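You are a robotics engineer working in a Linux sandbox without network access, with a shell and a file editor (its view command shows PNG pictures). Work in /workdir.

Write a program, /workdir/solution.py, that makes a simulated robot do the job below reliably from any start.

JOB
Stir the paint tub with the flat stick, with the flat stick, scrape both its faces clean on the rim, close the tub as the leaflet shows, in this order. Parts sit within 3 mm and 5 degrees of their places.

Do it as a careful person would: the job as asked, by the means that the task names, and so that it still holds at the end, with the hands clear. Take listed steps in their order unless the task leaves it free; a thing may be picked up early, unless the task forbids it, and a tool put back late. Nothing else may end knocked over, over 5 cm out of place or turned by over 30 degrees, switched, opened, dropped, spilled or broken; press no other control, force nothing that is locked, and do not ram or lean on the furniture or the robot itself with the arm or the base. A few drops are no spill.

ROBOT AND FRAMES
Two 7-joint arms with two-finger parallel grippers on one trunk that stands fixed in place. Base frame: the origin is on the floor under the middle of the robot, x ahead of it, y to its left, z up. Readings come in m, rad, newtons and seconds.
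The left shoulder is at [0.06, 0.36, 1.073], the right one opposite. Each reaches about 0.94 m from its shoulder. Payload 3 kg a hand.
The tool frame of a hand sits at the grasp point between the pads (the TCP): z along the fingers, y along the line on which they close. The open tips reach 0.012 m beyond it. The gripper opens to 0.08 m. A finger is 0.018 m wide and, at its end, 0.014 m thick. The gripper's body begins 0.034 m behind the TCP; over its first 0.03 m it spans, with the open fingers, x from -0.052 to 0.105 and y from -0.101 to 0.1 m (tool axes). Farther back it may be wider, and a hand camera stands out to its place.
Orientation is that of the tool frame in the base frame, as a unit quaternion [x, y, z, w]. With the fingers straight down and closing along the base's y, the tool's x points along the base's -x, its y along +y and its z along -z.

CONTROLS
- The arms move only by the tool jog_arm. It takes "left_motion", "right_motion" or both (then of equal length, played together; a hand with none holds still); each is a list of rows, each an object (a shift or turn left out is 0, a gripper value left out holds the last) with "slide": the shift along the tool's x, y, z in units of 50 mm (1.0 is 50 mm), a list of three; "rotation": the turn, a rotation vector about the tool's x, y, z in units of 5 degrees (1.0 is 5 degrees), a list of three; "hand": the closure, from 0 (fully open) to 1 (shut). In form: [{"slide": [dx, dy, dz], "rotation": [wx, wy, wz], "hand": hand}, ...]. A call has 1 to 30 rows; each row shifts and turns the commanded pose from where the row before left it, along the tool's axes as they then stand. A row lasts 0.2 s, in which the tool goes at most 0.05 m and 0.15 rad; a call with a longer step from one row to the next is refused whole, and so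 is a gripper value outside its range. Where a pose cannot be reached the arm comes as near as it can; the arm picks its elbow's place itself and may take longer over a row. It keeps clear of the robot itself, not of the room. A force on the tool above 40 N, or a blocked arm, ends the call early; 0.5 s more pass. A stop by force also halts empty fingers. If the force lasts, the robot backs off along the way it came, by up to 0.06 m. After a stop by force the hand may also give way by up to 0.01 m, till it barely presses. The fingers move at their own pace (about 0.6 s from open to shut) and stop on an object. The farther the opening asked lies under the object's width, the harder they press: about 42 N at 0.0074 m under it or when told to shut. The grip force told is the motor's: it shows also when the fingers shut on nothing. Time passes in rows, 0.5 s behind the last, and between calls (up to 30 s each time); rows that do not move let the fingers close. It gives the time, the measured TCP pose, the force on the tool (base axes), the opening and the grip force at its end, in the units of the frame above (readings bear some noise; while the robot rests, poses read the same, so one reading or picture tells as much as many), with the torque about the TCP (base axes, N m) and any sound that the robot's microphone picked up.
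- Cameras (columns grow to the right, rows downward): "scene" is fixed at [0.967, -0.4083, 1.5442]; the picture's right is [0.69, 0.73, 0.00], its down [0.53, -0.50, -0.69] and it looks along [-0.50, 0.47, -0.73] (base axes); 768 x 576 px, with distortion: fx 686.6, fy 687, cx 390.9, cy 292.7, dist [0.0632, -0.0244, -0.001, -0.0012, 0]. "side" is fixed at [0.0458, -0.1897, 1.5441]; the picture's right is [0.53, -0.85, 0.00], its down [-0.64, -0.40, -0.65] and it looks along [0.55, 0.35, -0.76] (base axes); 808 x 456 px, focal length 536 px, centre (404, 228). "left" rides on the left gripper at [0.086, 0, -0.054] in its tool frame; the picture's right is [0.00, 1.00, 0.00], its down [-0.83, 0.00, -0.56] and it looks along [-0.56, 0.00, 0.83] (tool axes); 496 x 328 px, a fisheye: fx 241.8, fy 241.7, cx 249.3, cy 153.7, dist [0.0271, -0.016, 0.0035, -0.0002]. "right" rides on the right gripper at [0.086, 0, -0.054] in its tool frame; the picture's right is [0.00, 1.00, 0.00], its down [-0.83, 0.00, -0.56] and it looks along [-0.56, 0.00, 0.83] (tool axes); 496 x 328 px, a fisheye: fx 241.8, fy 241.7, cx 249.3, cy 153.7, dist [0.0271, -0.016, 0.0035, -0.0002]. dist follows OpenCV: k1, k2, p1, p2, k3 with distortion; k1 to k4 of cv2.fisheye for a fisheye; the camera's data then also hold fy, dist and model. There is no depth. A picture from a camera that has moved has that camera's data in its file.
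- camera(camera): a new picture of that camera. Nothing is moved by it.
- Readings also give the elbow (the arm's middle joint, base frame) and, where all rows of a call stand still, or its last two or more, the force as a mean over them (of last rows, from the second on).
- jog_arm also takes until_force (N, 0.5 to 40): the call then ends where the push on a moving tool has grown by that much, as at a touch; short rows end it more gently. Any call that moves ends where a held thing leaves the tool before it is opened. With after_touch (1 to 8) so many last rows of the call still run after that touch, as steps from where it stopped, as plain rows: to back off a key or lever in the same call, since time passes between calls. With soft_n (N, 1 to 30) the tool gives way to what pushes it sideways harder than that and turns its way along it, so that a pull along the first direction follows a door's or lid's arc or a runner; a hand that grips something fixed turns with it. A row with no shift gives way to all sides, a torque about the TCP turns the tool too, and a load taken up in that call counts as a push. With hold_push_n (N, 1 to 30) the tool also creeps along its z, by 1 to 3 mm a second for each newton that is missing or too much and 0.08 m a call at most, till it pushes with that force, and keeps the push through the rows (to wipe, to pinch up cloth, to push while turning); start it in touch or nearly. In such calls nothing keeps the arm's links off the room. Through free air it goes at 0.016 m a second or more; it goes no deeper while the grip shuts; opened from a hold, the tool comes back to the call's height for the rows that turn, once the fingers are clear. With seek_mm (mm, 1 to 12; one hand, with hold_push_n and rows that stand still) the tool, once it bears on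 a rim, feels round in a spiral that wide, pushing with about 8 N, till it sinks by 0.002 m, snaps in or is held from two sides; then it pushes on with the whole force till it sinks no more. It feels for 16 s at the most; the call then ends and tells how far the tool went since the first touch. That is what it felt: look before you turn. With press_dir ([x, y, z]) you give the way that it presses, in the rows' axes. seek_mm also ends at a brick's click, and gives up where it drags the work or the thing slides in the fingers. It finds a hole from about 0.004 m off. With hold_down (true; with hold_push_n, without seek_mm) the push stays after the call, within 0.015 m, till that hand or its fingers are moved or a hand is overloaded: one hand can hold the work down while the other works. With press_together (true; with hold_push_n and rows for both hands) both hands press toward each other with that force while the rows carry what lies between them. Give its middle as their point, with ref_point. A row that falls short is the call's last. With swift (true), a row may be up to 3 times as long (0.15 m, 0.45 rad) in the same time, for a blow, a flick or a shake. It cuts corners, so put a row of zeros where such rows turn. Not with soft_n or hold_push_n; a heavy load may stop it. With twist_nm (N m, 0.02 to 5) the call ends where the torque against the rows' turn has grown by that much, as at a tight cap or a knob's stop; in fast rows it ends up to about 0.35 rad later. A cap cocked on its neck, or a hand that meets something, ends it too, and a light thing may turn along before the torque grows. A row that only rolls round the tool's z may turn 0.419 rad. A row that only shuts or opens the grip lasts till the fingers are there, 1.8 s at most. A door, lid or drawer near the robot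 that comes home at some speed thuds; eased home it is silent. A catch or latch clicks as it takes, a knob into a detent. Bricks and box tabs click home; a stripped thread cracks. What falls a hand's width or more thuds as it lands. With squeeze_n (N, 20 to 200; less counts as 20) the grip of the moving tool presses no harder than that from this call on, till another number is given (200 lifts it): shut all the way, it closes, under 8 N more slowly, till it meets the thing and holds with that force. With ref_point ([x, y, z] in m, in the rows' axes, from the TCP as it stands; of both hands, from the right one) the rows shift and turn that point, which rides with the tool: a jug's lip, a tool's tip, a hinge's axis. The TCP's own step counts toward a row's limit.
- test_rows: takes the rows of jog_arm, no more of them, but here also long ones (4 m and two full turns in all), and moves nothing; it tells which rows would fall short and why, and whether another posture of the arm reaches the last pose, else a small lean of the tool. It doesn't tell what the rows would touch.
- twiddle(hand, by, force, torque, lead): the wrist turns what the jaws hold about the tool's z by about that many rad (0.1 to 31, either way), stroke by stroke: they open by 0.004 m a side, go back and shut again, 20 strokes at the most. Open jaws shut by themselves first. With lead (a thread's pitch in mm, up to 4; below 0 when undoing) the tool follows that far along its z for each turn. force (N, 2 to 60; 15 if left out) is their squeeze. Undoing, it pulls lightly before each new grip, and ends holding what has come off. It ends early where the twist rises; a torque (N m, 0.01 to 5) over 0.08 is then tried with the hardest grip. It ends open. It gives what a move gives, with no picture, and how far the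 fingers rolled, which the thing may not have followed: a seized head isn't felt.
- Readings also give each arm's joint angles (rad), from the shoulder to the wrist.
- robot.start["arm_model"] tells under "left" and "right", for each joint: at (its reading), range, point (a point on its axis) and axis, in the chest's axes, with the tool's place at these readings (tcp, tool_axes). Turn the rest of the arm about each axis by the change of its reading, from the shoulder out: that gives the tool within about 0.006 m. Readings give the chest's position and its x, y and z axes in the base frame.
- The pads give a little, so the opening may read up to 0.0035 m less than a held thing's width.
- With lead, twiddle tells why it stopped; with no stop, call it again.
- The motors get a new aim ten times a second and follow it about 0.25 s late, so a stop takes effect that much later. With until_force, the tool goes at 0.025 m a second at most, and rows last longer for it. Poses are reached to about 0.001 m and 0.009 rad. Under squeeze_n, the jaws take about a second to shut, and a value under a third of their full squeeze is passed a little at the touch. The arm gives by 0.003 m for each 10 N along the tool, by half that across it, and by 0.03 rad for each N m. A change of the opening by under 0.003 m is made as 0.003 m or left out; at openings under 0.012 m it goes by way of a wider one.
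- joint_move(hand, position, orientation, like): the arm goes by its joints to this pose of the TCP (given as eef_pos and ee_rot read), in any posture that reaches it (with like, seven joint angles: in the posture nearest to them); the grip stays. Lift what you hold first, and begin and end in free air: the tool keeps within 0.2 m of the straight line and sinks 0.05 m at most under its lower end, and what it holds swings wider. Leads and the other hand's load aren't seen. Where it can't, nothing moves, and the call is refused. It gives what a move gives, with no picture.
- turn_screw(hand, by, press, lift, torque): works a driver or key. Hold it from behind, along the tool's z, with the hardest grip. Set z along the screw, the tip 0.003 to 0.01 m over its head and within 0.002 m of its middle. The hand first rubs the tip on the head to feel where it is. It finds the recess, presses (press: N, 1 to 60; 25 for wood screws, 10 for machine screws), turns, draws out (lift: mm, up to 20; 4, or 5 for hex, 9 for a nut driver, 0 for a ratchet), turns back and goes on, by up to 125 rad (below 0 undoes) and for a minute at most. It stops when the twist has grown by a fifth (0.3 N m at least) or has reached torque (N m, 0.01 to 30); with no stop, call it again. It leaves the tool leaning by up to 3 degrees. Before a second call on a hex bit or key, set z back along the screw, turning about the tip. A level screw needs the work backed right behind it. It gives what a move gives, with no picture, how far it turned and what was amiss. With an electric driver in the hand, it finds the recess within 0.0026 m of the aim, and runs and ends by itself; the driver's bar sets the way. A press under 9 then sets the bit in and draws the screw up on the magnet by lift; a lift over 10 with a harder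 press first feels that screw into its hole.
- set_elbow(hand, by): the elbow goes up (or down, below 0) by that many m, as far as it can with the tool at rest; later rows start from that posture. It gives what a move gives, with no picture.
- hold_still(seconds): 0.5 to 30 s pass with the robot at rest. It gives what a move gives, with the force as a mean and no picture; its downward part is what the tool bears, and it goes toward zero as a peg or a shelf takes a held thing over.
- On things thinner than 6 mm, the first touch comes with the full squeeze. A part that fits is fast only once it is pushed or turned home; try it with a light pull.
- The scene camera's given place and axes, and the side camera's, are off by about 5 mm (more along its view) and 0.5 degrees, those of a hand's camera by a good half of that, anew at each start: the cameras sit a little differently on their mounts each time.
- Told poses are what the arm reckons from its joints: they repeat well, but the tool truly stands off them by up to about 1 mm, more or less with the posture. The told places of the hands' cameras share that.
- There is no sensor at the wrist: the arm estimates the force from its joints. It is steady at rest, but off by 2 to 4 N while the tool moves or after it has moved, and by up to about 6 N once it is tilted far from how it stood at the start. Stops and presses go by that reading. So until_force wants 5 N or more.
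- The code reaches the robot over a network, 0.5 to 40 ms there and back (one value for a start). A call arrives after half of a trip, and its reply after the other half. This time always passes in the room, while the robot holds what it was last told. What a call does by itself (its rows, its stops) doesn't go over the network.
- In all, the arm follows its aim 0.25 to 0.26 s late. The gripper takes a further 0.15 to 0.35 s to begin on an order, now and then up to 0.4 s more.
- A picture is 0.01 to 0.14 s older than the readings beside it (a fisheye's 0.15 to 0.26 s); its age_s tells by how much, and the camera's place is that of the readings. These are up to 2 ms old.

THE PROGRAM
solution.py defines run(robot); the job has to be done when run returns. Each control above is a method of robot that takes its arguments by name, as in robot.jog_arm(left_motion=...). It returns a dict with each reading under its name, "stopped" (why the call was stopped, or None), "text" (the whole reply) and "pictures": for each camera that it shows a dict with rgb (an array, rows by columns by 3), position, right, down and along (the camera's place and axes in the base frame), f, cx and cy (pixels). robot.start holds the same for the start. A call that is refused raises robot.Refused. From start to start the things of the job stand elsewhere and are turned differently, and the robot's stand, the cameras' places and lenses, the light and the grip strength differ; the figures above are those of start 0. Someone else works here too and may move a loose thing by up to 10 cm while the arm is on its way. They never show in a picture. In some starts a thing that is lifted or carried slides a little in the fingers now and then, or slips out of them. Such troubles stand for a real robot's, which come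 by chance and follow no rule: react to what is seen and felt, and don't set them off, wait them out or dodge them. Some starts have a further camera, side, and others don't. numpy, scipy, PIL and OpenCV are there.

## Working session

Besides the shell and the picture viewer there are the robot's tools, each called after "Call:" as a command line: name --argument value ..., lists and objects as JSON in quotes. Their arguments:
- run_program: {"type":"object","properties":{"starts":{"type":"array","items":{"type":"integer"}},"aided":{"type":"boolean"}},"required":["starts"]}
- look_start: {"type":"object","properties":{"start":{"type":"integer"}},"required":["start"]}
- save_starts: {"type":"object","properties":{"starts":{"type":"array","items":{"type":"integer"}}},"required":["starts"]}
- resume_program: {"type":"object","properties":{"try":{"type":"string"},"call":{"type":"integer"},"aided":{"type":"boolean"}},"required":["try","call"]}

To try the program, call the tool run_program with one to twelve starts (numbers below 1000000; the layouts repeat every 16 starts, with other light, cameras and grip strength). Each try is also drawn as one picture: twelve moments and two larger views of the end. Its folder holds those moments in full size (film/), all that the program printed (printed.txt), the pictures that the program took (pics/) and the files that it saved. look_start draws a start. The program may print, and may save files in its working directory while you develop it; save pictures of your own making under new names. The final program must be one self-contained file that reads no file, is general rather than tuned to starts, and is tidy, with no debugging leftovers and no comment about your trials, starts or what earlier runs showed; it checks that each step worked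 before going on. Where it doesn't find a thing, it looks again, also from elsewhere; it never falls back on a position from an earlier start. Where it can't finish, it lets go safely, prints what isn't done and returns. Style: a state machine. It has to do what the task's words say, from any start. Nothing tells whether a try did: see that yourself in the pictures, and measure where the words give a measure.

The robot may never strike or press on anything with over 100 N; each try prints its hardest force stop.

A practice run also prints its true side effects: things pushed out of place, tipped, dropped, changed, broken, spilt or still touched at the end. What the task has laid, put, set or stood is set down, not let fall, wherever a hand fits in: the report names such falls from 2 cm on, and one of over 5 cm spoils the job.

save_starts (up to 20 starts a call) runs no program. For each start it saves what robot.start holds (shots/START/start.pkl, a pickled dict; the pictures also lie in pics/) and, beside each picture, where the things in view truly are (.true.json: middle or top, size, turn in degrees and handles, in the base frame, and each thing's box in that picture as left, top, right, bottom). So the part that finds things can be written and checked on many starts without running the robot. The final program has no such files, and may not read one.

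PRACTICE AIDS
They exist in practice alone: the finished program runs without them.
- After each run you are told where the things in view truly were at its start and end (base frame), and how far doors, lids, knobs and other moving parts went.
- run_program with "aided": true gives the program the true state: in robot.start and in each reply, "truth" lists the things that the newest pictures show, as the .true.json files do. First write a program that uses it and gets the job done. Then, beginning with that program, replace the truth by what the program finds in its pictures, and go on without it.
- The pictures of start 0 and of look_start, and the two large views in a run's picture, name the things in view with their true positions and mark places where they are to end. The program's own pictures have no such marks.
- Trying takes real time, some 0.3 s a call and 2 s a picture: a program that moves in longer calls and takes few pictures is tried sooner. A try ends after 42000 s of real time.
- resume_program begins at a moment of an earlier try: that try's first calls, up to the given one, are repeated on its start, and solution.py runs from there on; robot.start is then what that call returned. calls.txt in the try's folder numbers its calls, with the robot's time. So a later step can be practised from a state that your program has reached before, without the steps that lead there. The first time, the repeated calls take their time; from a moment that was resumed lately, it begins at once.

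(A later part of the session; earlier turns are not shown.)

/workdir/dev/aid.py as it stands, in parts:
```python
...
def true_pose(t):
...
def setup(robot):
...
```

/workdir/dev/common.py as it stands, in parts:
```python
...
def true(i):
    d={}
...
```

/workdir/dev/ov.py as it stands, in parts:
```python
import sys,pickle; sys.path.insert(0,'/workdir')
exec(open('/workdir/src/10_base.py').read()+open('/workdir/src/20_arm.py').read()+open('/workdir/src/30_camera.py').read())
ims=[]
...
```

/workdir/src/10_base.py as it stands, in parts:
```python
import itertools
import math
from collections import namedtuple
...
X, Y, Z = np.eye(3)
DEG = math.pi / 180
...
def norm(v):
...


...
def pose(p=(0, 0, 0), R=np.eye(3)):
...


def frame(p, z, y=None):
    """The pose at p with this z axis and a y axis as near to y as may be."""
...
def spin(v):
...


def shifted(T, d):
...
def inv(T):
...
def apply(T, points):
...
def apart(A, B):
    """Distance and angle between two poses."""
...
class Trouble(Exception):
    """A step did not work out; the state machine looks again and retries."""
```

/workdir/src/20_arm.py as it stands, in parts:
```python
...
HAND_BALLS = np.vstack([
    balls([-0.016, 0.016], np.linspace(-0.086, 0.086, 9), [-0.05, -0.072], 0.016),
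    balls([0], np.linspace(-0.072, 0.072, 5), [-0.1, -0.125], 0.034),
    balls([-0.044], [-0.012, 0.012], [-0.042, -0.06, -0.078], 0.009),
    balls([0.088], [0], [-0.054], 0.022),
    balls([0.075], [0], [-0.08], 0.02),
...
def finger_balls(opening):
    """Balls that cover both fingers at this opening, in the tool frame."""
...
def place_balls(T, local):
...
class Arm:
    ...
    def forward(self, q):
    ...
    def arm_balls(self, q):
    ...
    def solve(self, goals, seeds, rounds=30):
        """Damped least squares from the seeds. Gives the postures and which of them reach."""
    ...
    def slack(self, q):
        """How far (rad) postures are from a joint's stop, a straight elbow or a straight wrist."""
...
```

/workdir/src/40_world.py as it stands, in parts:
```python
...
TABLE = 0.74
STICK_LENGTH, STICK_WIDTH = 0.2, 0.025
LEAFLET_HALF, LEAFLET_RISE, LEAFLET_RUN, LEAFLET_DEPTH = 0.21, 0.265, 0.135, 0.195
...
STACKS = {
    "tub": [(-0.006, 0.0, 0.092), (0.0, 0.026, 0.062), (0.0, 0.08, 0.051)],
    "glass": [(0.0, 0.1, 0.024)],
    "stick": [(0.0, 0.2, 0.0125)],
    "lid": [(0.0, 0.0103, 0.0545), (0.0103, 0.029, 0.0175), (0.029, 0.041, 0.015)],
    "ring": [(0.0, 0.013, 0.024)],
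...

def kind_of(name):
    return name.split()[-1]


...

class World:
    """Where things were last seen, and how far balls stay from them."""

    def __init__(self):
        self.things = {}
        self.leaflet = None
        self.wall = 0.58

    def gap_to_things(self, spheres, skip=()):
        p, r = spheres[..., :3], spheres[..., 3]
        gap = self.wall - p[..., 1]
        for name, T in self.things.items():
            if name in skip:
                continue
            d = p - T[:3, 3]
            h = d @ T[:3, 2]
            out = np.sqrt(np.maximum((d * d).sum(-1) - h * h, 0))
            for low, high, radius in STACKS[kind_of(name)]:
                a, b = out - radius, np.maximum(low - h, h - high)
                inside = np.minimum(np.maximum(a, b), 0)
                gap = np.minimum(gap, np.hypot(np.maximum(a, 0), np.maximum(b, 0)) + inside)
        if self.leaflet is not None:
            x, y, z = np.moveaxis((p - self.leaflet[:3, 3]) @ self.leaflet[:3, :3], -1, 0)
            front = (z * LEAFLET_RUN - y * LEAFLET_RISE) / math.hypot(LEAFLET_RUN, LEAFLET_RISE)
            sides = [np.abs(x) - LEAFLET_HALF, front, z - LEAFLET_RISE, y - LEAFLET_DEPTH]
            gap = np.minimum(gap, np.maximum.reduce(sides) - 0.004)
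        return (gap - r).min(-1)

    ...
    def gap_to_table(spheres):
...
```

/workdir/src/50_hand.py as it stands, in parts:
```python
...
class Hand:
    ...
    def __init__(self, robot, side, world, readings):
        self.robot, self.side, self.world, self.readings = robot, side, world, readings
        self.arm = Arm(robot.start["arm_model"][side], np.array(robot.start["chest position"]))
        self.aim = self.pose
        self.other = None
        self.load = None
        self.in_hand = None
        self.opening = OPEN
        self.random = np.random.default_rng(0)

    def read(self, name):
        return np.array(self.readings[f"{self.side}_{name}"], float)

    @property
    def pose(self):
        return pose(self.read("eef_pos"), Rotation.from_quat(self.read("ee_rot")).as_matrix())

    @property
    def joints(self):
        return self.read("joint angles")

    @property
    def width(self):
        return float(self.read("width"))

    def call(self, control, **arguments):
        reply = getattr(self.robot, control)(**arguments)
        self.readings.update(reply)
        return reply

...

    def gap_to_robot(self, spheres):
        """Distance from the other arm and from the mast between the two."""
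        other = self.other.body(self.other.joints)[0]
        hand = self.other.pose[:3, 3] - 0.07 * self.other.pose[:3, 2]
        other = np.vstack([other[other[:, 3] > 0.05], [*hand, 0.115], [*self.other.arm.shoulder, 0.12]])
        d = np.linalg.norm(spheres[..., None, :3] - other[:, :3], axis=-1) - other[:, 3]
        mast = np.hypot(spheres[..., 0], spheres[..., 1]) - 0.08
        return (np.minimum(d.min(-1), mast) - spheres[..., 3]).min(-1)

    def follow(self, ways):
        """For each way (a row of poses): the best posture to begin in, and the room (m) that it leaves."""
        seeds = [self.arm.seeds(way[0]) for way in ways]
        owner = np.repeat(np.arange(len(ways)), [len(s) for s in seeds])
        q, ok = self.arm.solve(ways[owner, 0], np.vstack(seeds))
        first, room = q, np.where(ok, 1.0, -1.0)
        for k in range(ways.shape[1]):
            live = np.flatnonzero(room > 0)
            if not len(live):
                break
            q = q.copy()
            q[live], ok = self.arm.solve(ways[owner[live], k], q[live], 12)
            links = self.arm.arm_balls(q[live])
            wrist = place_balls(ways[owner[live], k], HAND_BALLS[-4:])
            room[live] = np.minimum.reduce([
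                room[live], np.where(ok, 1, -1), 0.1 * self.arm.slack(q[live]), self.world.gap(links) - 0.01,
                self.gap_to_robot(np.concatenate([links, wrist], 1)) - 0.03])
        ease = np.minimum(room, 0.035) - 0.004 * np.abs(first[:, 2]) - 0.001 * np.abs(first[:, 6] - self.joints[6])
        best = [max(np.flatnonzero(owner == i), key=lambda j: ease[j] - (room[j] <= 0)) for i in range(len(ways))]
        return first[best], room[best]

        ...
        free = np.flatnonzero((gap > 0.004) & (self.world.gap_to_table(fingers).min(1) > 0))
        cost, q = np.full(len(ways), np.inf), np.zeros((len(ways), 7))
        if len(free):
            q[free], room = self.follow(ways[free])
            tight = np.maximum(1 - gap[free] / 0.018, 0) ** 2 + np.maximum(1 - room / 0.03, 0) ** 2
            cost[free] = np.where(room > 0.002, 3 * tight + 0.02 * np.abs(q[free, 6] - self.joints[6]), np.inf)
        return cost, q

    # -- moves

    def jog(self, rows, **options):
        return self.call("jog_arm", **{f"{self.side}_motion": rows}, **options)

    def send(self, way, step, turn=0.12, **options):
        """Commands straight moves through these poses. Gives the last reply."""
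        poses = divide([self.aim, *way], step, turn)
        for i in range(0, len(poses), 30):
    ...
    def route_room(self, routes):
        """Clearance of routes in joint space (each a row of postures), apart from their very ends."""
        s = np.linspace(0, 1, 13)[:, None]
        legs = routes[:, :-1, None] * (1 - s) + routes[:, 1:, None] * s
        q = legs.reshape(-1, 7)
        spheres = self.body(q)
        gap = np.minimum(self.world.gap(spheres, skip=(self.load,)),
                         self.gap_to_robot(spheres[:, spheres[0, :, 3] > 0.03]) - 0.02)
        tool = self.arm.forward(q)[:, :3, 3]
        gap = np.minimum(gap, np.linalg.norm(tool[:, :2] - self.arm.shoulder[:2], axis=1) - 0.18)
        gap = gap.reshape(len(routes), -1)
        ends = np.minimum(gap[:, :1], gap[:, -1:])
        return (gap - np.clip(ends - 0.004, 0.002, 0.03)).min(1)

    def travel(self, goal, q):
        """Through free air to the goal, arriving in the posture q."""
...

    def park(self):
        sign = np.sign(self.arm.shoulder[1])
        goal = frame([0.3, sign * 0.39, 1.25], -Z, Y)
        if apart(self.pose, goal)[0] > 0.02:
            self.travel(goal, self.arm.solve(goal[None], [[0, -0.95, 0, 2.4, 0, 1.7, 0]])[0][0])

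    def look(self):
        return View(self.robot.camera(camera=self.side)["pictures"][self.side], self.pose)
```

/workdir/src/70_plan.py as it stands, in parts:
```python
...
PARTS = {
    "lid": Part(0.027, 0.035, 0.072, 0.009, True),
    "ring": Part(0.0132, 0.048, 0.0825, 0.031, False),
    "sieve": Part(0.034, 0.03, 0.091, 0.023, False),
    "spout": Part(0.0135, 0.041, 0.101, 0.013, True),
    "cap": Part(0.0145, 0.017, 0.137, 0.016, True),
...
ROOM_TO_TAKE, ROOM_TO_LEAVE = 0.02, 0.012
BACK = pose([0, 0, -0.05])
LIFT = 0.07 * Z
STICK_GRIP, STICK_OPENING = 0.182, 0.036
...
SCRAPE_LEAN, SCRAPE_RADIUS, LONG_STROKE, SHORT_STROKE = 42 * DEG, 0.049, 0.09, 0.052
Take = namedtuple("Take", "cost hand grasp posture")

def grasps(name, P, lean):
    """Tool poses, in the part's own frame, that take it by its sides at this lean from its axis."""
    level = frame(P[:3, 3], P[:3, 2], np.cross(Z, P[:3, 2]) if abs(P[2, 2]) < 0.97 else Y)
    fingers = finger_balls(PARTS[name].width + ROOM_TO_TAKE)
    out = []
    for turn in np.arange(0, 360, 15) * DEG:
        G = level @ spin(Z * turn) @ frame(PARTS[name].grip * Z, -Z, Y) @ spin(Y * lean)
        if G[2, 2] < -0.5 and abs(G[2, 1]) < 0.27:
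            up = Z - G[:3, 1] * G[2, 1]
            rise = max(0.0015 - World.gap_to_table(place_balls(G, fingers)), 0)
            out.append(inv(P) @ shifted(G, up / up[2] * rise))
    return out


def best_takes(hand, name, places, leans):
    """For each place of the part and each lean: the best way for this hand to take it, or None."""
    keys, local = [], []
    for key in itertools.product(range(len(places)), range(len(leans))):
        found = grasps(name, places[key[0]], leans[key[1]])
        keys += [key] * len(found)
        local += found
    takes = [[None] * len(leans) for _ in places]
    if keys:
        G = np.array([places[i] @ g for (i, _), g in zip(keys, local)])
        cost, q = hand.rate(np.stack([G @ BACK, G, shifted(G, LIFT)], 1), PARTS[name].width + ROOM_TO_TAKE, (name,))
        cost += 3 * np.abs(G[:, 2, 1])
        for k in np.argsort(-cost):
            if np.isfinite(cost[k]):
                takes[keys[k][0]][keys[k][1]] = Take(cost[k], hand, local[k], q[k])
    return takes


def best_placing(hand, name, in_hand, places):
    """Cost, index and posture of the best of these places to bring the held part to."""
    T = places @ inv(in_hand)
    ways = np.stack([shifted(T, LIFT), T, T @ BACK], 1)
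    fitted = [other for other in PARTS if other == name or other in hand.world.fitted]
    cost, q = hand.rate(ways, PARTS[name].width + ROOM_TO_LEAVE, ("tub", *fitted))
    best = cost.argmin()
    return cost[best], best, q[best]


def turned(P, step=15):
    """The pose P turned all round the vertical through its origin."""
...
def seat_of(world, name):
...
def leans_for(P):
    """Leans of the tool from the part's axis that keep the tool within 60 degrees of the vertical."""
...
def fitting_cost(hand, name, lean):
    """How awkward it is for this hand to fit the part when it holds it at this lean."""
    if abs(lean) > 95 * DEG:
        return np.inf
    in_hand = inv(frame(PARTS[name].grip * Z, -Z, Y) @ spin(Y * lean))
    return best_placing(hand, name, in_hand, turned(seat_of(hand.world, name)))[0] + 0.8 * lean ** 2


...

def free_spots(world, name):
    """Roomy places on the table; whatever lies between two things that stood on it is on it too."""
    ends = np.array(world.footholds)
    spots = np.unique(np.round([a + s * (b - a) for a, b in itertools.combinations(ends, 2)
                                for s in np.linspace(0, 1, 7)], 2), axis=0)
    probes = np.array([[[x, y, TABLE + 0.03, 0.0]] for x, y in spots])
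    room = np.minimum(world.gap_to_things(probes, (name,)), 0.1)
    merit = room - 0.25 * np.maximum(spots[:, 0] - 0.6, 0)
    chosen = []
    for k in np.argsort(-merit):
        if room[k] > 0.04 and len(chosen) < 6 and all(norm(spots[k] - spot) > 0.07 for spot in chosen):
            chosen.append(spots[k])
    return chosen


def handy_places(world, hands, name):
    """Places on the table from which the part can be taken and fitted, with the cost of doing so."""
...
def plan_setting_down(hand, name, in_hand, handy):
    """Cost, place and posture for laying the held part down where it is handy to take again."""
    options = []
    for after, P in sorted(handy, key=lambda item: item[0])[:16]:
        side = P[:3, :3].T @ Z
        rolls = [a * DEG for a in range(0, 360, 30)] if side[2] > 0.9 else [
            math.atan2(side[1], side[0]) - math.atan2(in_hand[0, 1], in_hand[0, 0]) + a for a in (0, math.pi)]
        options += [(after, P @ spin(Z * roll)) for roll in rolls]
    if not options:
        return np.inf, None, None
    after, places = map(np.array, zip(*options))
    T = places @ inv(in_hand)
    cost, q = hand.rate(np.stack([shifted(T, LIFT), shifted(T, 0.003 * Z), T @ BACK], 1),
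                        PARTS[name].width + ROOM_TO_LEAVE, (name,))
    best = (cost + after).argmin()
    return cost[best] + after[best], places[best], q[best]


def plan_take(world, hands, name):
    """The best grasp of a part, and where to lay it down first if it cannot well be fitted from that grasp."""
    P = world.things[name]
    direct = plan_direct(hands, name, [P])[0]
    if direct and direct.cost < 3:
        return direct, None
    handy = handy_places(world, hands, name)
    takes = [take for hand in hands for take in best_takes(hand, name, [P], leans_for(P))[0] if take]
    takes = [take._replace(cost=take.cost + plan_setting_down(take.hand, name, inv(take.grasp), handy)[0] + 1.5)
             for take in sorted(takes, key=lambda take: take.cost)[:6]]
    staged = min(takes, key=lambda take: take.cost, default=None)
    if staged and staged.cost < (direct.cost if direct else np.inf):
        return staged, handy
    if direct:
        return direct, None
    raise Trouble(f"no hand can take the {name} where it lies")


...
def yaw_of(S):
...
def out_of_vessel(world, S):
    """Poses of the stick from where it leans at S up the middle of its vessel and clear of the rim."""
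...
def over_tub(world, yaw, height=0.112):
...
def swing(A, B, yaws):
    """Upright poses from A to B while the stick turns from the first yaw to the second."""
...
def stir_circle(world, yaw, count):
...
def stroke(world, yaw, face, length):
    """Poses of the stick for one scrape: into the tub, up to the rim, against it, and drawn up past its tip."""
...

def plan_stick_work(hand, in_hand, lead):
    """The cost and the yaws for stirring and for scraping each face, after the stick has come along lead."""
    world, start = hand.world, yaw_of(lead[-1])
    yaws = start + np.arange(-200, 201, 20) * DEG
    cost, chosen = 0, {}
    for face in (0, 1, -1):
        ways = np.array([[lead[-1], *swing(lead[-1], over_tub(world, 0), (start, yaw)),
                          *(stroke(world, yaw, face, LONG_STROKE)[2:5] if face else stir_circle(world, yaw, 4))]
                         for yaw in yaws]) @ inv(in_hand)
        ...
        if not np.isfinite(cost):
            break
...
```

```bash
cd /workdir && python3 - <<'E'
s=open('src/50_hand.py').read()
old=s[s.index("    def follow(self, ways):"):s.index("    # -- moves")]
new='''    def follow(self, ways, start=None):
        """For each way (a row of poses): the best posture to begin in, and the room (m) that it leaves."""
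        seeds = [self.arm.seeds(way[0]) if start is None else [start] for way in ways]
        owner = np.repeat(np.arange(len(ways)), [len(s) for s in seeds])
        q, ok = self.arm.solve(ways[owner, 0], np.vstack(seeds))
        first, room = q, np.where(ok, 1.0, -1.0)
        for k in range(ways.shape[1]):
            live = np.flatnonzero(room > 0)
            if not len(live):
                break
            q = q.copy()
            q[live], ok = self.arm.solve(ways[owner[live], k], q[live], 12)
            links = self.arm.arm_balls(q[live])
            wrist = place_balls(ways[owner[live], k], HAND_BALLS[-4:])
            room[live] = np.minimum.reduce([
                room[live], np.where(ok, 1, -1), 0.1 * self.arm.slack(q[live]), self.world.gap(links) - 0.01,
                self.gap_to_robot(np.concatenate([links, wrist], 1), self.other.rest) - 0.03])
        ease = np.minimum(room, 0.035) - 0.004 * np.abs(first[:, 2]) - 0.001 * np.abs(first[:, 6] - self.joints[6])
        best = [max(np.flatnonzero(owner == i), key=lambda j: ease[j] - (room[j] <= 0)) for i in range(len(ways))]
        return first[best], room[best]

    def rate(self, ways, opening, touching=(), start=None):
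        """A cost for each way, infinite where it cannot be taken, and the posture to begin it in."""
        body, fingers = place_balls(ways, HAND_BALLS), place_balls(ways, finger_balls(opening))
        gap = np.minimum(self.world.gap_to_things(body), self.world.gap_to_things(fingers, touching)).min(1)
        gap = np.minimum(gap, 2 * self.world.gap_to_table(body).min(1))
        free = np.flatnonzero((gap > 0.004) & (self.world.gap_to_table(fingers).min(1) > 0))
        cost, q = np.full(len(ways), np.inf), np.zeros((len(ways), 7))
        if len(free):
            q[free], room = self.follow(ways[free], start)
            tight = np.maximum(1 - gap[free] / 0.018, 0) ** 2 + np.maximum(1 - room / 0.03, 0) ** 2
            cost[free] = np.where(room > 0.002, 3 * tight + 0.02 * np.abs(q[free, 6] - self.joints[6]), np.inf)
        return cost, q

'''
s=s.replace(old,new)
old=s[s.index("    def gap_to_robot(self, spheres):"):s.index("    def follow(")]
new='''    def gap_to_robot(self, spheres, posture):
        """Distance from the other arm in that posture and from the mast between the two."""
        arm = self.other.arm
        hand = apply(arm.forward(posture)[0], -0.07 * Z[None])[0]
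        other = np.vstack([arm.arm_balls(posture)[0], place_balls(arm.forward(posture)[0], HAND_BALLS[-4:]),
                           [*hand, 0.115], [*arm.shoulder, 0.12]])
        d = np.linalg.norm(spheres[..., None, :3] - other[:, :3], axis=-1) - other[:, 3]
        mast = np.hypot(spheres[..., 0], spheres[..., 1]) - 0.08
        return (np.minimum(d.min(-1), mast) - spheres[..., 3]).min(-1)

'''
s=s.replace(old,new)
s=s.replace("self.gap_to_robot(spheres[:, spheres[0, :, 3] > 0.03]) - 0.02)","self.gap_to_robot(spheres[:, spheres[0, :, 3] > 0.03], self.other.joints) - 0.02)")
s=s.replace('''        self.other = None
''','''        self.other = None
        self.rest = self.arm.solve(frame([0.3, 0.39 * np.sign(self.arm.shoulder[1]), 1.25], -Z, Y)[None],
                                   [[0, -0.95, 0, 2.4, 0, 1.7, 0]])[0][0]
''')
old=s[s.index("    def park(self):"):s.index("    def look(self):")]
new='''    def park(self):
        goal = self.arm.forward(self.rest)[0]
        if apart(self.pose, goal)[0] > 0.02:
            self.travel(goal, self.rest)

'''
s=s.replace(old,new)
s=s.replace("self.other.rest) - 0.03])","self.other.station) - 0.03])")
s=s.replace('''    def call(self, control''','''    @property
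    def station(self):
        """The posture that the other arm has to reckon with: an empty hand is parked while that one works."""
        return self.joints if self.load else self.rest

    def call(self, control''')
open('src/50_hand.py','w').write(s)

s=open('src/40_world.py').read()
s=s.replace("STICK_LENGTH, STICK_WIDTH = 0.2, 0.025","STICK_LENGTH, STICK_WIDTH, TUB_HEIGHT = 0.2, 0.025, 0.08")
s=s.replace('''

def kind_of''','''
# How the parts can lie on the table: tilt of the axis and height of the foot. The first is the handiest.
RESTS = {
    "lid": [(0.0, 0.0)],
    "ring": [(0.0, 0.0)],
    "sieve": [(0.0, 0.0)],
    "spout": [(90 * DEG, 0.0205), (121 * DEG, 0.0295), (0.0, 0.0)],
    "cap": [(90 * DEG, 0.0084), (0.0, 0.0)],
}


def kind_of''')
s=s.replace('''        self.wall = 0.58
''','''        self.wall = 0.58
        self.footholds = []
        self.fitted = []

    @contextlib.contextmanager
    def without(self, name):
        things = self.things
        self.things = {other: T for other, T in things.items() if other != name}
        try:
            yield
        finally:
            self.things = things
''')
s=s.replace('''            d = p - T[:3, 3]
            h = d @ T[:3, 2]
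            out = np.sqrt(np.maximum((d * d).sum(-1) - h * h, 0))
            for low, high, radius in STACKS[kind_of(name)]:
                a, b = out - radius, np.maximum(low - h, h - high)
                inside = np.minimum(np.maximum(a, b), 0)
                gap = np.minimum(gap, np.hypot(np.maximum(a, 0), np.maximum(b, 0)) + inside)
''','''            gap = np.minimum(gap, distance_to(name, T, p))
''')
s=s.replace("            if name in skip:\n                continue\n            gap = np.minimum(gap, distance_to","            if name not in skip:\n                gap = np.minimum(gap, distance_to")
s=s.replace('''class World:''','''def distance_to(name, T, points):
    """Distance of points from the thing at T, below zero inside it."""
    d = points - T[:3, 3]
    h = d @ T[:3, 2]
    out = np.sqrt(np.maximum((d * d).sum(-1) - h * h, 0))
    gaps = []
    for low, high, radius in STACKS[kind_of(name)]:
        a, b = out - radius, np.maximum(low - h, h - high)
        gaps.append(np.hypot(np.maximum(a, 0), np.maximum(b, 0)) + np.minimum(np.maximum(a, b), 0))
    return np.minimum.reduce(gaps)


class World:''')
open('src/40_world.py','w').write(s)
s=open('src/10_base.py').read()
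s=s.replace("import itertools\n","import contextlib\nimport itertools\n"); open('src/10_base.py','w').write(s)

s=open('src/70_plan.py').read()
s=s.replace('''    fingers = finger_balls(PARTS[name].width + ROOM_TO_TAKE)
    out = []
''','''    fingers, body = finger_balls(PARTS[name].width + ROOM_TO_TAKE), place_balls(nominal_grasp(name, lean), HAND_BALLS)
    if (distance_to(name, pose(), body[:, :3]) - body[:, 3]).min() < 0.004:
        return []
    out = []
''')
s=s.replace("G = level @ spin(Z * turn) @ frame(PARTS[name].grip * Z, -Z, Y) @ spin(Y * lean)","G = level @ spin(Z * turn) @ nominal_grasp(name, lean)")
s=s.replace('''def grasps(name''','''def nominal_grasp(name, lean):
    return frame(PARTS[name].grip * Z, -Z, Y) @ spin(Y * lean)


def grasps(name''')
s=s.replace("PARTS[name].width + ROOM_TO_TAKE, (name,))","PARTS[name].width + ROOM_TO_TAKE)")
s=s.replace('''def best_placing(hand, name, in_hand, places):
    """Cost, index and posture of the best of these places to bring the held part to."""
    T = places @ inv(in_hand)
    ways = np.stack([shifted(T, LIFT), T, T @ BACK], 1)
    fitted = [other for other in PARTS if other == name or other in hand.world.fitted]
    cost, q = hand.rate(ways, PARTS[name].width + ROOM_TO_LEAVE, ("tub", *fitted))
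    best = cost.argmin()
    return cost[best], best, q[best]
''','''def plan_fitting(hand, name, in_hand):
    """Cost, pose of the tool and posture for bringing the held part to its seat."""
    T = turned(seat_of(hand.world, name)) @ inv(in_hand)
    ways = np.stack([shifted(T, LIFT), T, T @ BACK], 1)
    cost, q = hand.rate(ways, PARTS[name].width + ROOM_TO_LEAVE, ("tub", *PARTS))
    best = cost.argmin()
    return cost[best], T[best], q[best]
''')
s=s.replace('''    in_hand = inv(frame(PARTS[name].grip * Z, -Z, Y) @ spin(Y * lean))
    return best_placing(hand, name, in_hand, turned(seat_of(hand.world, name)))[0] + 0.8 * lean ** 2
''','''    return plan_fitting(hand, name, inv(nominal_grasp(name, lean)))[0] + 0.8 * lean ** 2
''')
s=s.replace("def free_spots(world, name):","def free_spots(world):").replace("world.gap_to_things(probes, (name,))","world.gap_to_things(probes)").replace("free_spots(world, name)","free_spots(world)")
s=s.replace('''PARTS[name].width + ROOM_TO_LEAVE, (name,))''','''PARTS[name].width + ROOM_TO_LEAVE)''')
s=s.replace('''def plan_take(world, hands, name):''','''def plan_take(world, hands, name, P):''').replace("    P = world.things[name]\n    direct","    direct")
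old=s[s.index("def plan_stick_work"):]
new='''def plan_stick_work(hand, in_hand, lead, posture):
    """The cost and the yaws for stirring (0) and for scraping each face (1, -1), after the poses in lead."""
    world, start = hand.world, yaw_of(lead[-1])
    yaws = start + np.arange(-200, 201, 20) * DEG
    cost, chosen = 0, {}
    for face in (1, -1, 0):
        ways = np.array([[*lead, *swing(lead[-1], over_tub(world, 0), (start, yaw)),
                          *(stroke(world, yaw, face, LONG_STROKE)[2:5] if face else stir_circle(world, yaw, 4))]
                         for yaw in yaws]) @ inv(in_hand)
        costs = hand.rate(ways, 0.002, start=posture)[0] + 0.1 * np.abs(yaws - start)
        cost, chosen[face] = cost + costs.min() / 2, yaws[costs.argmin()]
        if not np.isfinite(cost):
            break
    return cost, chosen


def plan_stick(world, hands, S):
    """The best grasp of the stick's top by its faces, with all the work that follows in mind."""
    lead = out_of_vessel(world, S)
    options = []
    for lean in np.array([0, 15, 30, 45, 60]) * DEG:
        local = np.array([frame(STICK_GRIP * Z, -Z, side * Y) @ spin(Y * way * lean)
                          for side in (1, -1) for way in ((1, -1) if lean else (1,))])
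        ways = np.array([[S @ g @ BACK, *(np.array(lead) @ g)] for g in local])
        for hand in hands:
            for cost, q, g in zip(*hand.rate(ways, STICK_OPENING), local):
                if np.isfinite(cost):
                    options.append(Take(cost + 0.8 * lean ** 2 + plan_stick_work(hand, inv(g), lead, q)[0], hand, g, q))
        if min((take.cost for take in options), default=np.inf) < 0.6 + 0.8 * (lean + 15 * DEG) ** 2:
            break
    best = min(options, key=lambda take: take.cost, default=None)
    if best is None or not np.isfinite(best.cost):
        raise Trouble("no hand can work the stick from where it stands")
    return best
'''
s=s.replace(old,new)
open('src/70_plan.py','w').write(s)
E
cat > dev/t3.py <<'E'
exec(open('/workdir/dev/common.py').read()); exec(open('/workdir/dev/aid.py').read())
class Rb: pass
def offline(i):
    r=Rb(); r.start=start(i); tt=true(i); 
    r.start['truth']=list(tt.values())
    w,L,R=setup(r); w.leaflet=true_pose([t for f in glob.glob(f'/workdir/shots/{i}/pics/*.true.json') for t in json.load(open(f))['things'] if t['name']=='leaflet' and t['centre'][0]<0.9][0])
    c=w.things['tub'][:3,3]
    w.things.setdefault('green ring',pose([c[0]-.225,c[1]+.035,.74])); w.things.setdefault('yellow ring',pose([c[0]-.185,c[1]+.115,.74]))
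    S=w.things['stick']; w.things.setdefault('glass',pose([*(S[:2,3]+0.028*S[:2,2]),.74]))
    w.footholds=[T[:2,3] for T in w.things.values()]
    w.wall=c[1]+0.58
    return w,L,R
def lean_of(g): return round(math.atan2(g[2,0],-g[2,2])/DEG)
if __name__=='__main__':
  for i in map(int,sys.argv[1:]):
    w,L,R=offline(i); t=time.time(); out=f'{i}: '
    S=w.things['stick']
    try:
        with w.without('stick'):
            k=plan_stick(w,(L,R),S); c,y=plan_stick_work(k.hand,inv(k.grasp),out_of_vessel(w,S),k.posture)
        out+=f"stick {k.hand.side[0]} {k.cost:.2f} l{lean_of(k.grasp)} y{[round((v-yaw_of(S))/DEG) for v in y.values()]} "
    except Trouble as e: out+=f'STICK FAIL '
    out+=f'({time.time()-t:.0f}s) '
    for name in PARTS:
        P=w.things[name]
        try:
            with w.without(name): k,handy=plan_take(w,(L,R),name,P)
            out+=f"| {name} {k.hand.side[0]} {k.cost:.2f} l{lean_of(k.grasp)} {'STAGED' if handy else ''}"
        except Trouble as e: out+=f'| {name} FAIL'
        w.things[name]=seat_of(w,name)
    print(out,f'({time.time()-t:.0f}s)',flush=True)
E
export OMP_NUM_THREADS=1 OPENBLAS_NUM_THREADS=1; (python3 dev/t3.py 0 1 2 3 4 5 6 7 > /tmp/a 2>&1 & python3 dev/t3.py 8 9 10 11 12 13 14 15 > /tmp/b 2>&1; wait); cat /tmp/a /tmp/b
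```

```text
0: stick l 0.06 l0 y[0, -60, 0] (1s) | lid l 0.00 l0 | ring r 0.02 l0 | sieve l 0.01 l0 | spout r 0.83 l-50 | cap l 2.97 l90  (6s)
1: stick l 0.08 l0 y[-40, -40, 0] (1s) | lid l 0.00 l0 | ring r 0.03 l0 | sieve l 0.00 l0 | spout r 0.70 l-50 | cap l 2.54 l80  (7s)
2: stick l 0.39 l15 y[60, -40, 0] (1s) | lid l 0.00 l0 | ring r 0.02 l0 | sieve r 0.02 l0 | spout l 3.09 l130 STAGED| cap r 2.71 l110 STAGED (16s)
3: stick l 0.37 l0 y[200, 20, 0] (1s) | lid r 0.00 l0 | ring r 0.04 l0 | sieve l 1.31 l30 | spout r 2.17 l130 STAGED| cap FAIL (16s)
4: stick l 0.33 l0 y[-20, -20, 0] (1s) | lid l 0.00 l0 | ring l 0.03 l0 | sieve r 0.07 l-10 | spout r 1.53 l-60 | cap r 0.67 l-50  (7s)
5: stick l 0.11 l0 y[-40, -40, 0] (1s) | lid r 0.02 l0 | ring r 0.02 l0 | sieve l 0.24 l30 | spout r 1.72 l-50 | cap FAIL (12s)
6: stick l 0.40 l15 y[60, 140, 0] (1s) | lid r 0.00 l0 | ring l 0.02 l0 | sieve r 0.01 l0 | spout r 2.19 l-80 STAGED| cap FAIL (16s)
7: stick l 0.08 l0 y[0, -40, 0] (1s) | lid r 0.00 l0 | ring l 0.03 l0 | sieve l 0.06 l0 | spout l 3.06 l-60 | cap l 0.67 l-50  (9s)
8: stick l 0.07 l0 y[20, -40, 0] (1s) | lid r 0.00 l0 | ring l 0.03 l0 | sieve l 0.06 l-10 | spout FAIL| cap r 2.15 l80  (10s)
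9: stick l 0.15 l0 y[-20, -20, 0] (1s) | lid l 0.01 l0 | ring l 0.17 l10 | sieve r 0.01 l0 | spout r 1.75 l-50 | cap r 3.10 l110 STAGED (12s)
10: stick l 0.04 l0 y[0, 0, 0] (1s) | lid l 0.01 l0 | ring r 0.02 l0 | sieve r 0.31 l30 | spout r 2.18 l-80 STAGED| cap FAIL (16s)
11: stick l 0.20 l0 y[-60, -40, 0] (1s) | lid l 0.00 l0 | ring r 0.02 l0 | sieve l 0.73 l30 | spout l 3.72 l-90 STAGED| cap FAIL (15s)
12: stick l 0.06 l0 y[-20, -40, 0] (1s) | lid r 0.00 l0 | ring l 0.14 l10 | sieve l 0.24 l-20 | spout l 2.18 l-90 STAGED| cap r 2.12 l90  (10s)
13: stick l 0.26 l-15 y[-180, -20, 0] (1s) | lid r 0.00 l0 | ring l 0.14 l-10 | sieve r 0.00 l0 | spout r 3.21 l120 STAGED| cap FAIL (16s)
14: stick l 0.18 l-15 y[-40, -40, 0] (1s) | lid l 0.00 l0 | ring r 1.32 l-10 | sieve l 0.01 l0 | spout r 2.14 l-50 | cap l 0.68 l-50  (7s)
15: stick l 0.27 l-15 y[-200, -40, 0] (1s) | lid l 0.00 l0 | ring l 0.02 l0 | sieve r 0.18 l-20 | spout l 3.46 l80 STAGED| cap l 1.78 l-60  (10s)
```

```bash
cd /workdir && python3 - <<'E'
s=open('src/70_plan.py').read()
s=s.replace('''            math.atan2(side[1], side[0]) - math.atan2(in_hand[0, 1], in_hand[0, 0]) + a for a in (0, math.pi)]''','''            math.atan2(side[1], side[0]) - math.atan2(in_hand[1, 1], in_hand[1, 0]) + a * DEG for a in (90, -90)]''')
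open('src/70_plan.py','w').write(s)
E
export OMP_NUM_THREADS=1 OPENBLAS_NUM_THREADS=1; (python3 dev/t3.py 0 1 2 3 4 5 6 7 > /tmp/a 2>&1 & python3 dev/t3.py 8 9 10 11 12 13 14 15 > /tmp/b 2>&1; wait); cat /tmp/a /tmp/b | sed 's/.*| spout/spout/'
cat > /tmp/t.py <<'E'
__name__='x'
exec(open('/workdir/dev/t3.py').read())
for i in (0,8):
  w,L,R=offline(i)
  for n in ('lid','ring','sieve'): w.things[n]=seat_of(w,n)
  for name in ('spout','cap'):
    with w.without(name):
      for h in (L,R): print(i,name,h.side,' '.join(f'{l}:{fitting_cost(h,name,l*DEG):.1f}' for l in range(-90,91,10) if abs(l)>=30))
      print(np.array(free_spots(w)).round(2).tolist())
      P=w.things[name]; ls=leans_for(P)
      for h in (L,R): print('  pick',h.side,' '.join(f'{l/DEG:.0f}:{t.cost:.1f}' for l,t in zip(ls,best_takes(h,name,[P],ls)[0]) if t))
    w.things[name]=seat_of(w,name)
E
python3 /tmp/t.py
```

```text
spout r 0.83 l-50 | cap l 2.97 l90  (6s)
spout r 0.70 l-50 | cap l 2.54 l80  (7s)
spout l 3.09 l130 STAGED| cap r 2.71 l110 STAGED (16s)
spout r 2.17 l130 STAGED| cap FAIL (16s)
spout r 1.53 l-60 | cap r 0.67 l-50  (7s)
spout r 1.72 l-50 | cap FAIL (12s)
spout r 2.19 l-80 STAGED| cap FAIL (15s)
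spout l 3.06 l-60 | cap l 0.67 l-50  (8s)
spout FAIL| cap r 2.15 l80  (10s)
spout r 1.75 l-50 | cap r 3.10 l110 STAGED (12s)
spout r 2.18 l-80 STAGED| cap FAIL (16s)
spout l 3.72 l-90 STAGED| cap FAIL (15s)
spout l 2.18 l-90 STAGED| cap r 2.12 l90  (9s)
spout r 3.21 l120 STAGED| cap FAIL (16s)
spout r 2.14 l-50 | cap l 0.68 l-50  (7s)
spout l 3.46 l80 STAGED| cap l 1.78 l-60  (10s)
0 spout left -90:inf -80:inf -70:2.2 -60:1.0 -50:0.7 -40:0.4 -30:0.2 30:0.2 40:0.4 50:0.6 60:2.0 70:inf 80:inf 90:inf
0 spout right -90:inf -80:inf -70:2.2 -60:1.0 -50:0.7 -40:0.4 -30:0.2 30:0.2 40:0.4 50:0.6 60:2.0 70:inf 80:inf 90:inf
[[0.42, -0.1], [0.4, -0.02], [0.47, 0.14], [0.79, -0.0], [0.43, 0.05], [0.7, -0.01]]Traceback (most recent call last):
  File "/tmp/t.py", line 10, in <module>
    P=w.things[name]; ls=leans_for(P)
      ~~~~~~~~^^^^^^
KeyError: 'spout'
```

```bash
cd /workdir && cat > /tmp/t.py <<'E'
__name__='x'
exec(open('/workdir/dev/t3.py').read())
for i in (3,8):
  w,L,R=offline(i)
  for n in ('lid','ring','sieve'): w.things[n]=seat_of(w,n)
  for name in ('spout','cap'):
    P=w.things[name]; ls=leans_for(P)
    with w.without(name):
      for h in (L,R): print(i,name,h.side,' '.join(f'{l}:{fitting_cost(h,name,l*DEG):.1f}' for l in range(-90,91,10) if abs(l)>=30))
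      print(np.array(free_spots(w)).round(2).tolist())
      for h in (L,R): print('  pick',h.side,' '.join(f'{l/DEG:.0f}:{t.cost:.1f}' for l,t in zip(ls,best_takes(h,name,[P],ls)[0]) if t))
      handy=handy_places(w,(L,R),name); print(len(handy),[round(c,2) for c,_ in sorted(handy,key=lambda x:x[0])[:16]])
      for h in (L,R): print('  down',h.side,' '.join(f'{l/DEG:.0f}:{plan_setting_down(h,name,inv(t.grasp),handy)[0]:.1f}' for l,t in zip(ls,best_takes(h,name,[P],ls)[0]) if t))
    w.things[name]=seat_of(w,name)
E
python3 /tmp/t.py
```

```text
3 spout left -90:inf -80:inf -70:2.2 -60:1.0 -50:0.7 -40:0.4 -30:0.2 30:0.2 40:0.4 50:0.6 60:2.0 70:inf 80:inf 90:inf
3 spout right -90:inf -80:inf -70:2.2 -60:1.0 -50:0.7 -40:0.4 -30:0.2 30:0.2 40:0.4 50:0.6 60:2.0 70:inf 80:inf 90:inf
[[0.34, -0.08], [0.57, -0.14], [0.65, 0.12], [0.65, -0.09], [0.42, -0.1], [0.37, 0.06]]
  pick left -110:0.1 -100:0.1 -90:0.1 -80:0.8 -70:1.1 -60:2.4 60:2.3 70:1.0 80:0.8 90:0.0 100:0.0 110:0.0
  pick right -120:1.1 -110:0.1 -100:0.1 -90:0.1 -80:0.8 -70:1.1 -60:2.3 60:3.5 70:1.0 80:0.8 90:0.0 100:0.0 110:0.0 120:0.0 130:0.0 140:0.8
54 [np.float64(0.66), np.float64(0.66), np.float64(0.66), np.float64(0.66), np.float64(0.66), np.float64(0.66), np.float64(0.66), np.float64(0.67), np.float64(0.67), np.float64(0.67), np.float64(0.67), np.float64(0.67), np.float64(0.67), np.float64(0.67), np.float64(0.68), np.float64(0.68)]
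  down left -110:0.7 -100:0.7 -90:0.7 -80:0.7 -70:0.7 -60:0.7 60:0.7 70:0.7 80:0.7 90:0.7 100:0.7 110:0.7
  down right -120:0.7 -110:0.7 -100:0.7 -90:0.7 -80:0.7 -70:0.7 -60:0.7 60:0.7 70:0.7 80:0.7 90:0.7 100:0.7 110:0.7 120:0.7 130:0.7 140:0.7
3 cap left -90:inf -80:inf -70:2.9 -60:0.9 -50:0.7 -40:0.4 -30:0.2 30:0.2 40:0.4 50:0.6 60:0.9 70:1.2 80:1.6 90:2.1
3 cap right -90:inf -80:inf -70:2.9 -60:0.9 -50:0.7 -40:0.4 -30:0.2 30:0.2 40:0.4 50:0.6 60:0.9 70:1.2 80:1.6 90:2.1
[[0.34, -0.08], [0.57, -0.14], [0.65, 0.12], [0.65, -0.09], [0.42, -0.1], [0.37, 0.06]]
  pick left 
  pick right 
60 [np.float64(0.66), np.float64(0.66), np.float64(0.66), np.float64(0.66), np.float64(0.66), np.float64(0.66), np.float64(0.66), np.float64(0.66), np.float64(0.66), np.float64(0.66), np.float64(0.67), np.float64(0.67), np.float64(0.67), np.float64(0.67), np.float64(0.67), np.float64(0.67)]
  down left 
  down right 
8 spout left -90:inf -80:inf -70:inf -60:1.0 -50:0.7 -40:0.4 -30:0.2 30:0.2 40:0.4 50:0.6 60:2.0 70:inf 80:inf 90:inf
8 spout right -90:inf -80:inf -70:2.2 -60:1.0 -50:0.6 -40:0.4 -30:0.2 30:0.2 40:0.4 50:0.6 60:2.0 70:inf 80:inf 90:inf
[[0.56, -0.06], [0.52, 0.01], [0.48, 0.08], [0.56, 0.23], [0.63, -0.05], [0.82, 0.05]]
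  pick left 
  pick right 
60 [np.float64(0.63), np.float64(0.63), np.float64(0.63), np.float64(0.63), np.float64(0.63), np.float64(0.64), np.float64(0.64), np.float64(0.64), np.float64(0.64), np.float64(0.64), np.float64(0.64), np.float64(0.66), np.float64(0.66), np.float64(0.66), np.float64(0.66), np.float64(0.66)]
  down left 
  down right 
8 cap left -90:inf -80:inf -70:2.9 -60:0.9 -50:0.7 -40:0.4 -30:0.2 30:0.2 40:0.4 50:0.6 60:0.9 70:1.2 80:1.6 90:2.1
8 cap right -90:inf -80:inf -70:2.9 -60:0.9 -50:0.7 -40:0.4 -30:0.2 30:0.2 40:0.4 50:0.6 60:0.9 70:1.2 80:1.6 90:2.1
[[0.59, -0.06], [0.52, 0.01], [0.48, 0.08], [0.56, 0.23], [0.67, -0.05], [0.82, 0.05]]
  pick left -120:2.0 -110:0.3 -100:0.7 -90:1.0 -80:0.9 80:1.0 90:1.0 100:0.7 110:0.4 120:0.1 130:0.0 140:2.1
  pick right -120:2.0 -110:0.3 -100:0.7 -90:0.7 -80:0.5 -70:2.5 70:2.5 80:0.6 90:0.8 100:0.7 110:0.4 120:0.2 130:0.3
63 [np.float64(0.65), np.float64(0.65), np.float64(0.65), np.float64(0.65), np.float64(0.65), np.float64(0.65), np.float64(0.66), np.float64(0.66), np.float64(0.66), np.float64(0.66), np.float64(0.66), np.float64(0.66), np.float64(0.66), np.float64(0.66), np.float64(0.66), np.float64(0.67)]
  down left -120:0.8 -110:0.7 -100:0.7 -90:0.7 -80:0.7 80:0.7 90:0.7 100:0.7 110:0.7 120:0.7 130:0.7 140:0.7
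  down right -120:0.8 -110:0.7 -100:0.7 -90:0.7 -80:0.7 -70:0.7 70:0.7 80:0.7 90:0.7 100:0.7 110:0.7 120:0.7 130:0.7
```

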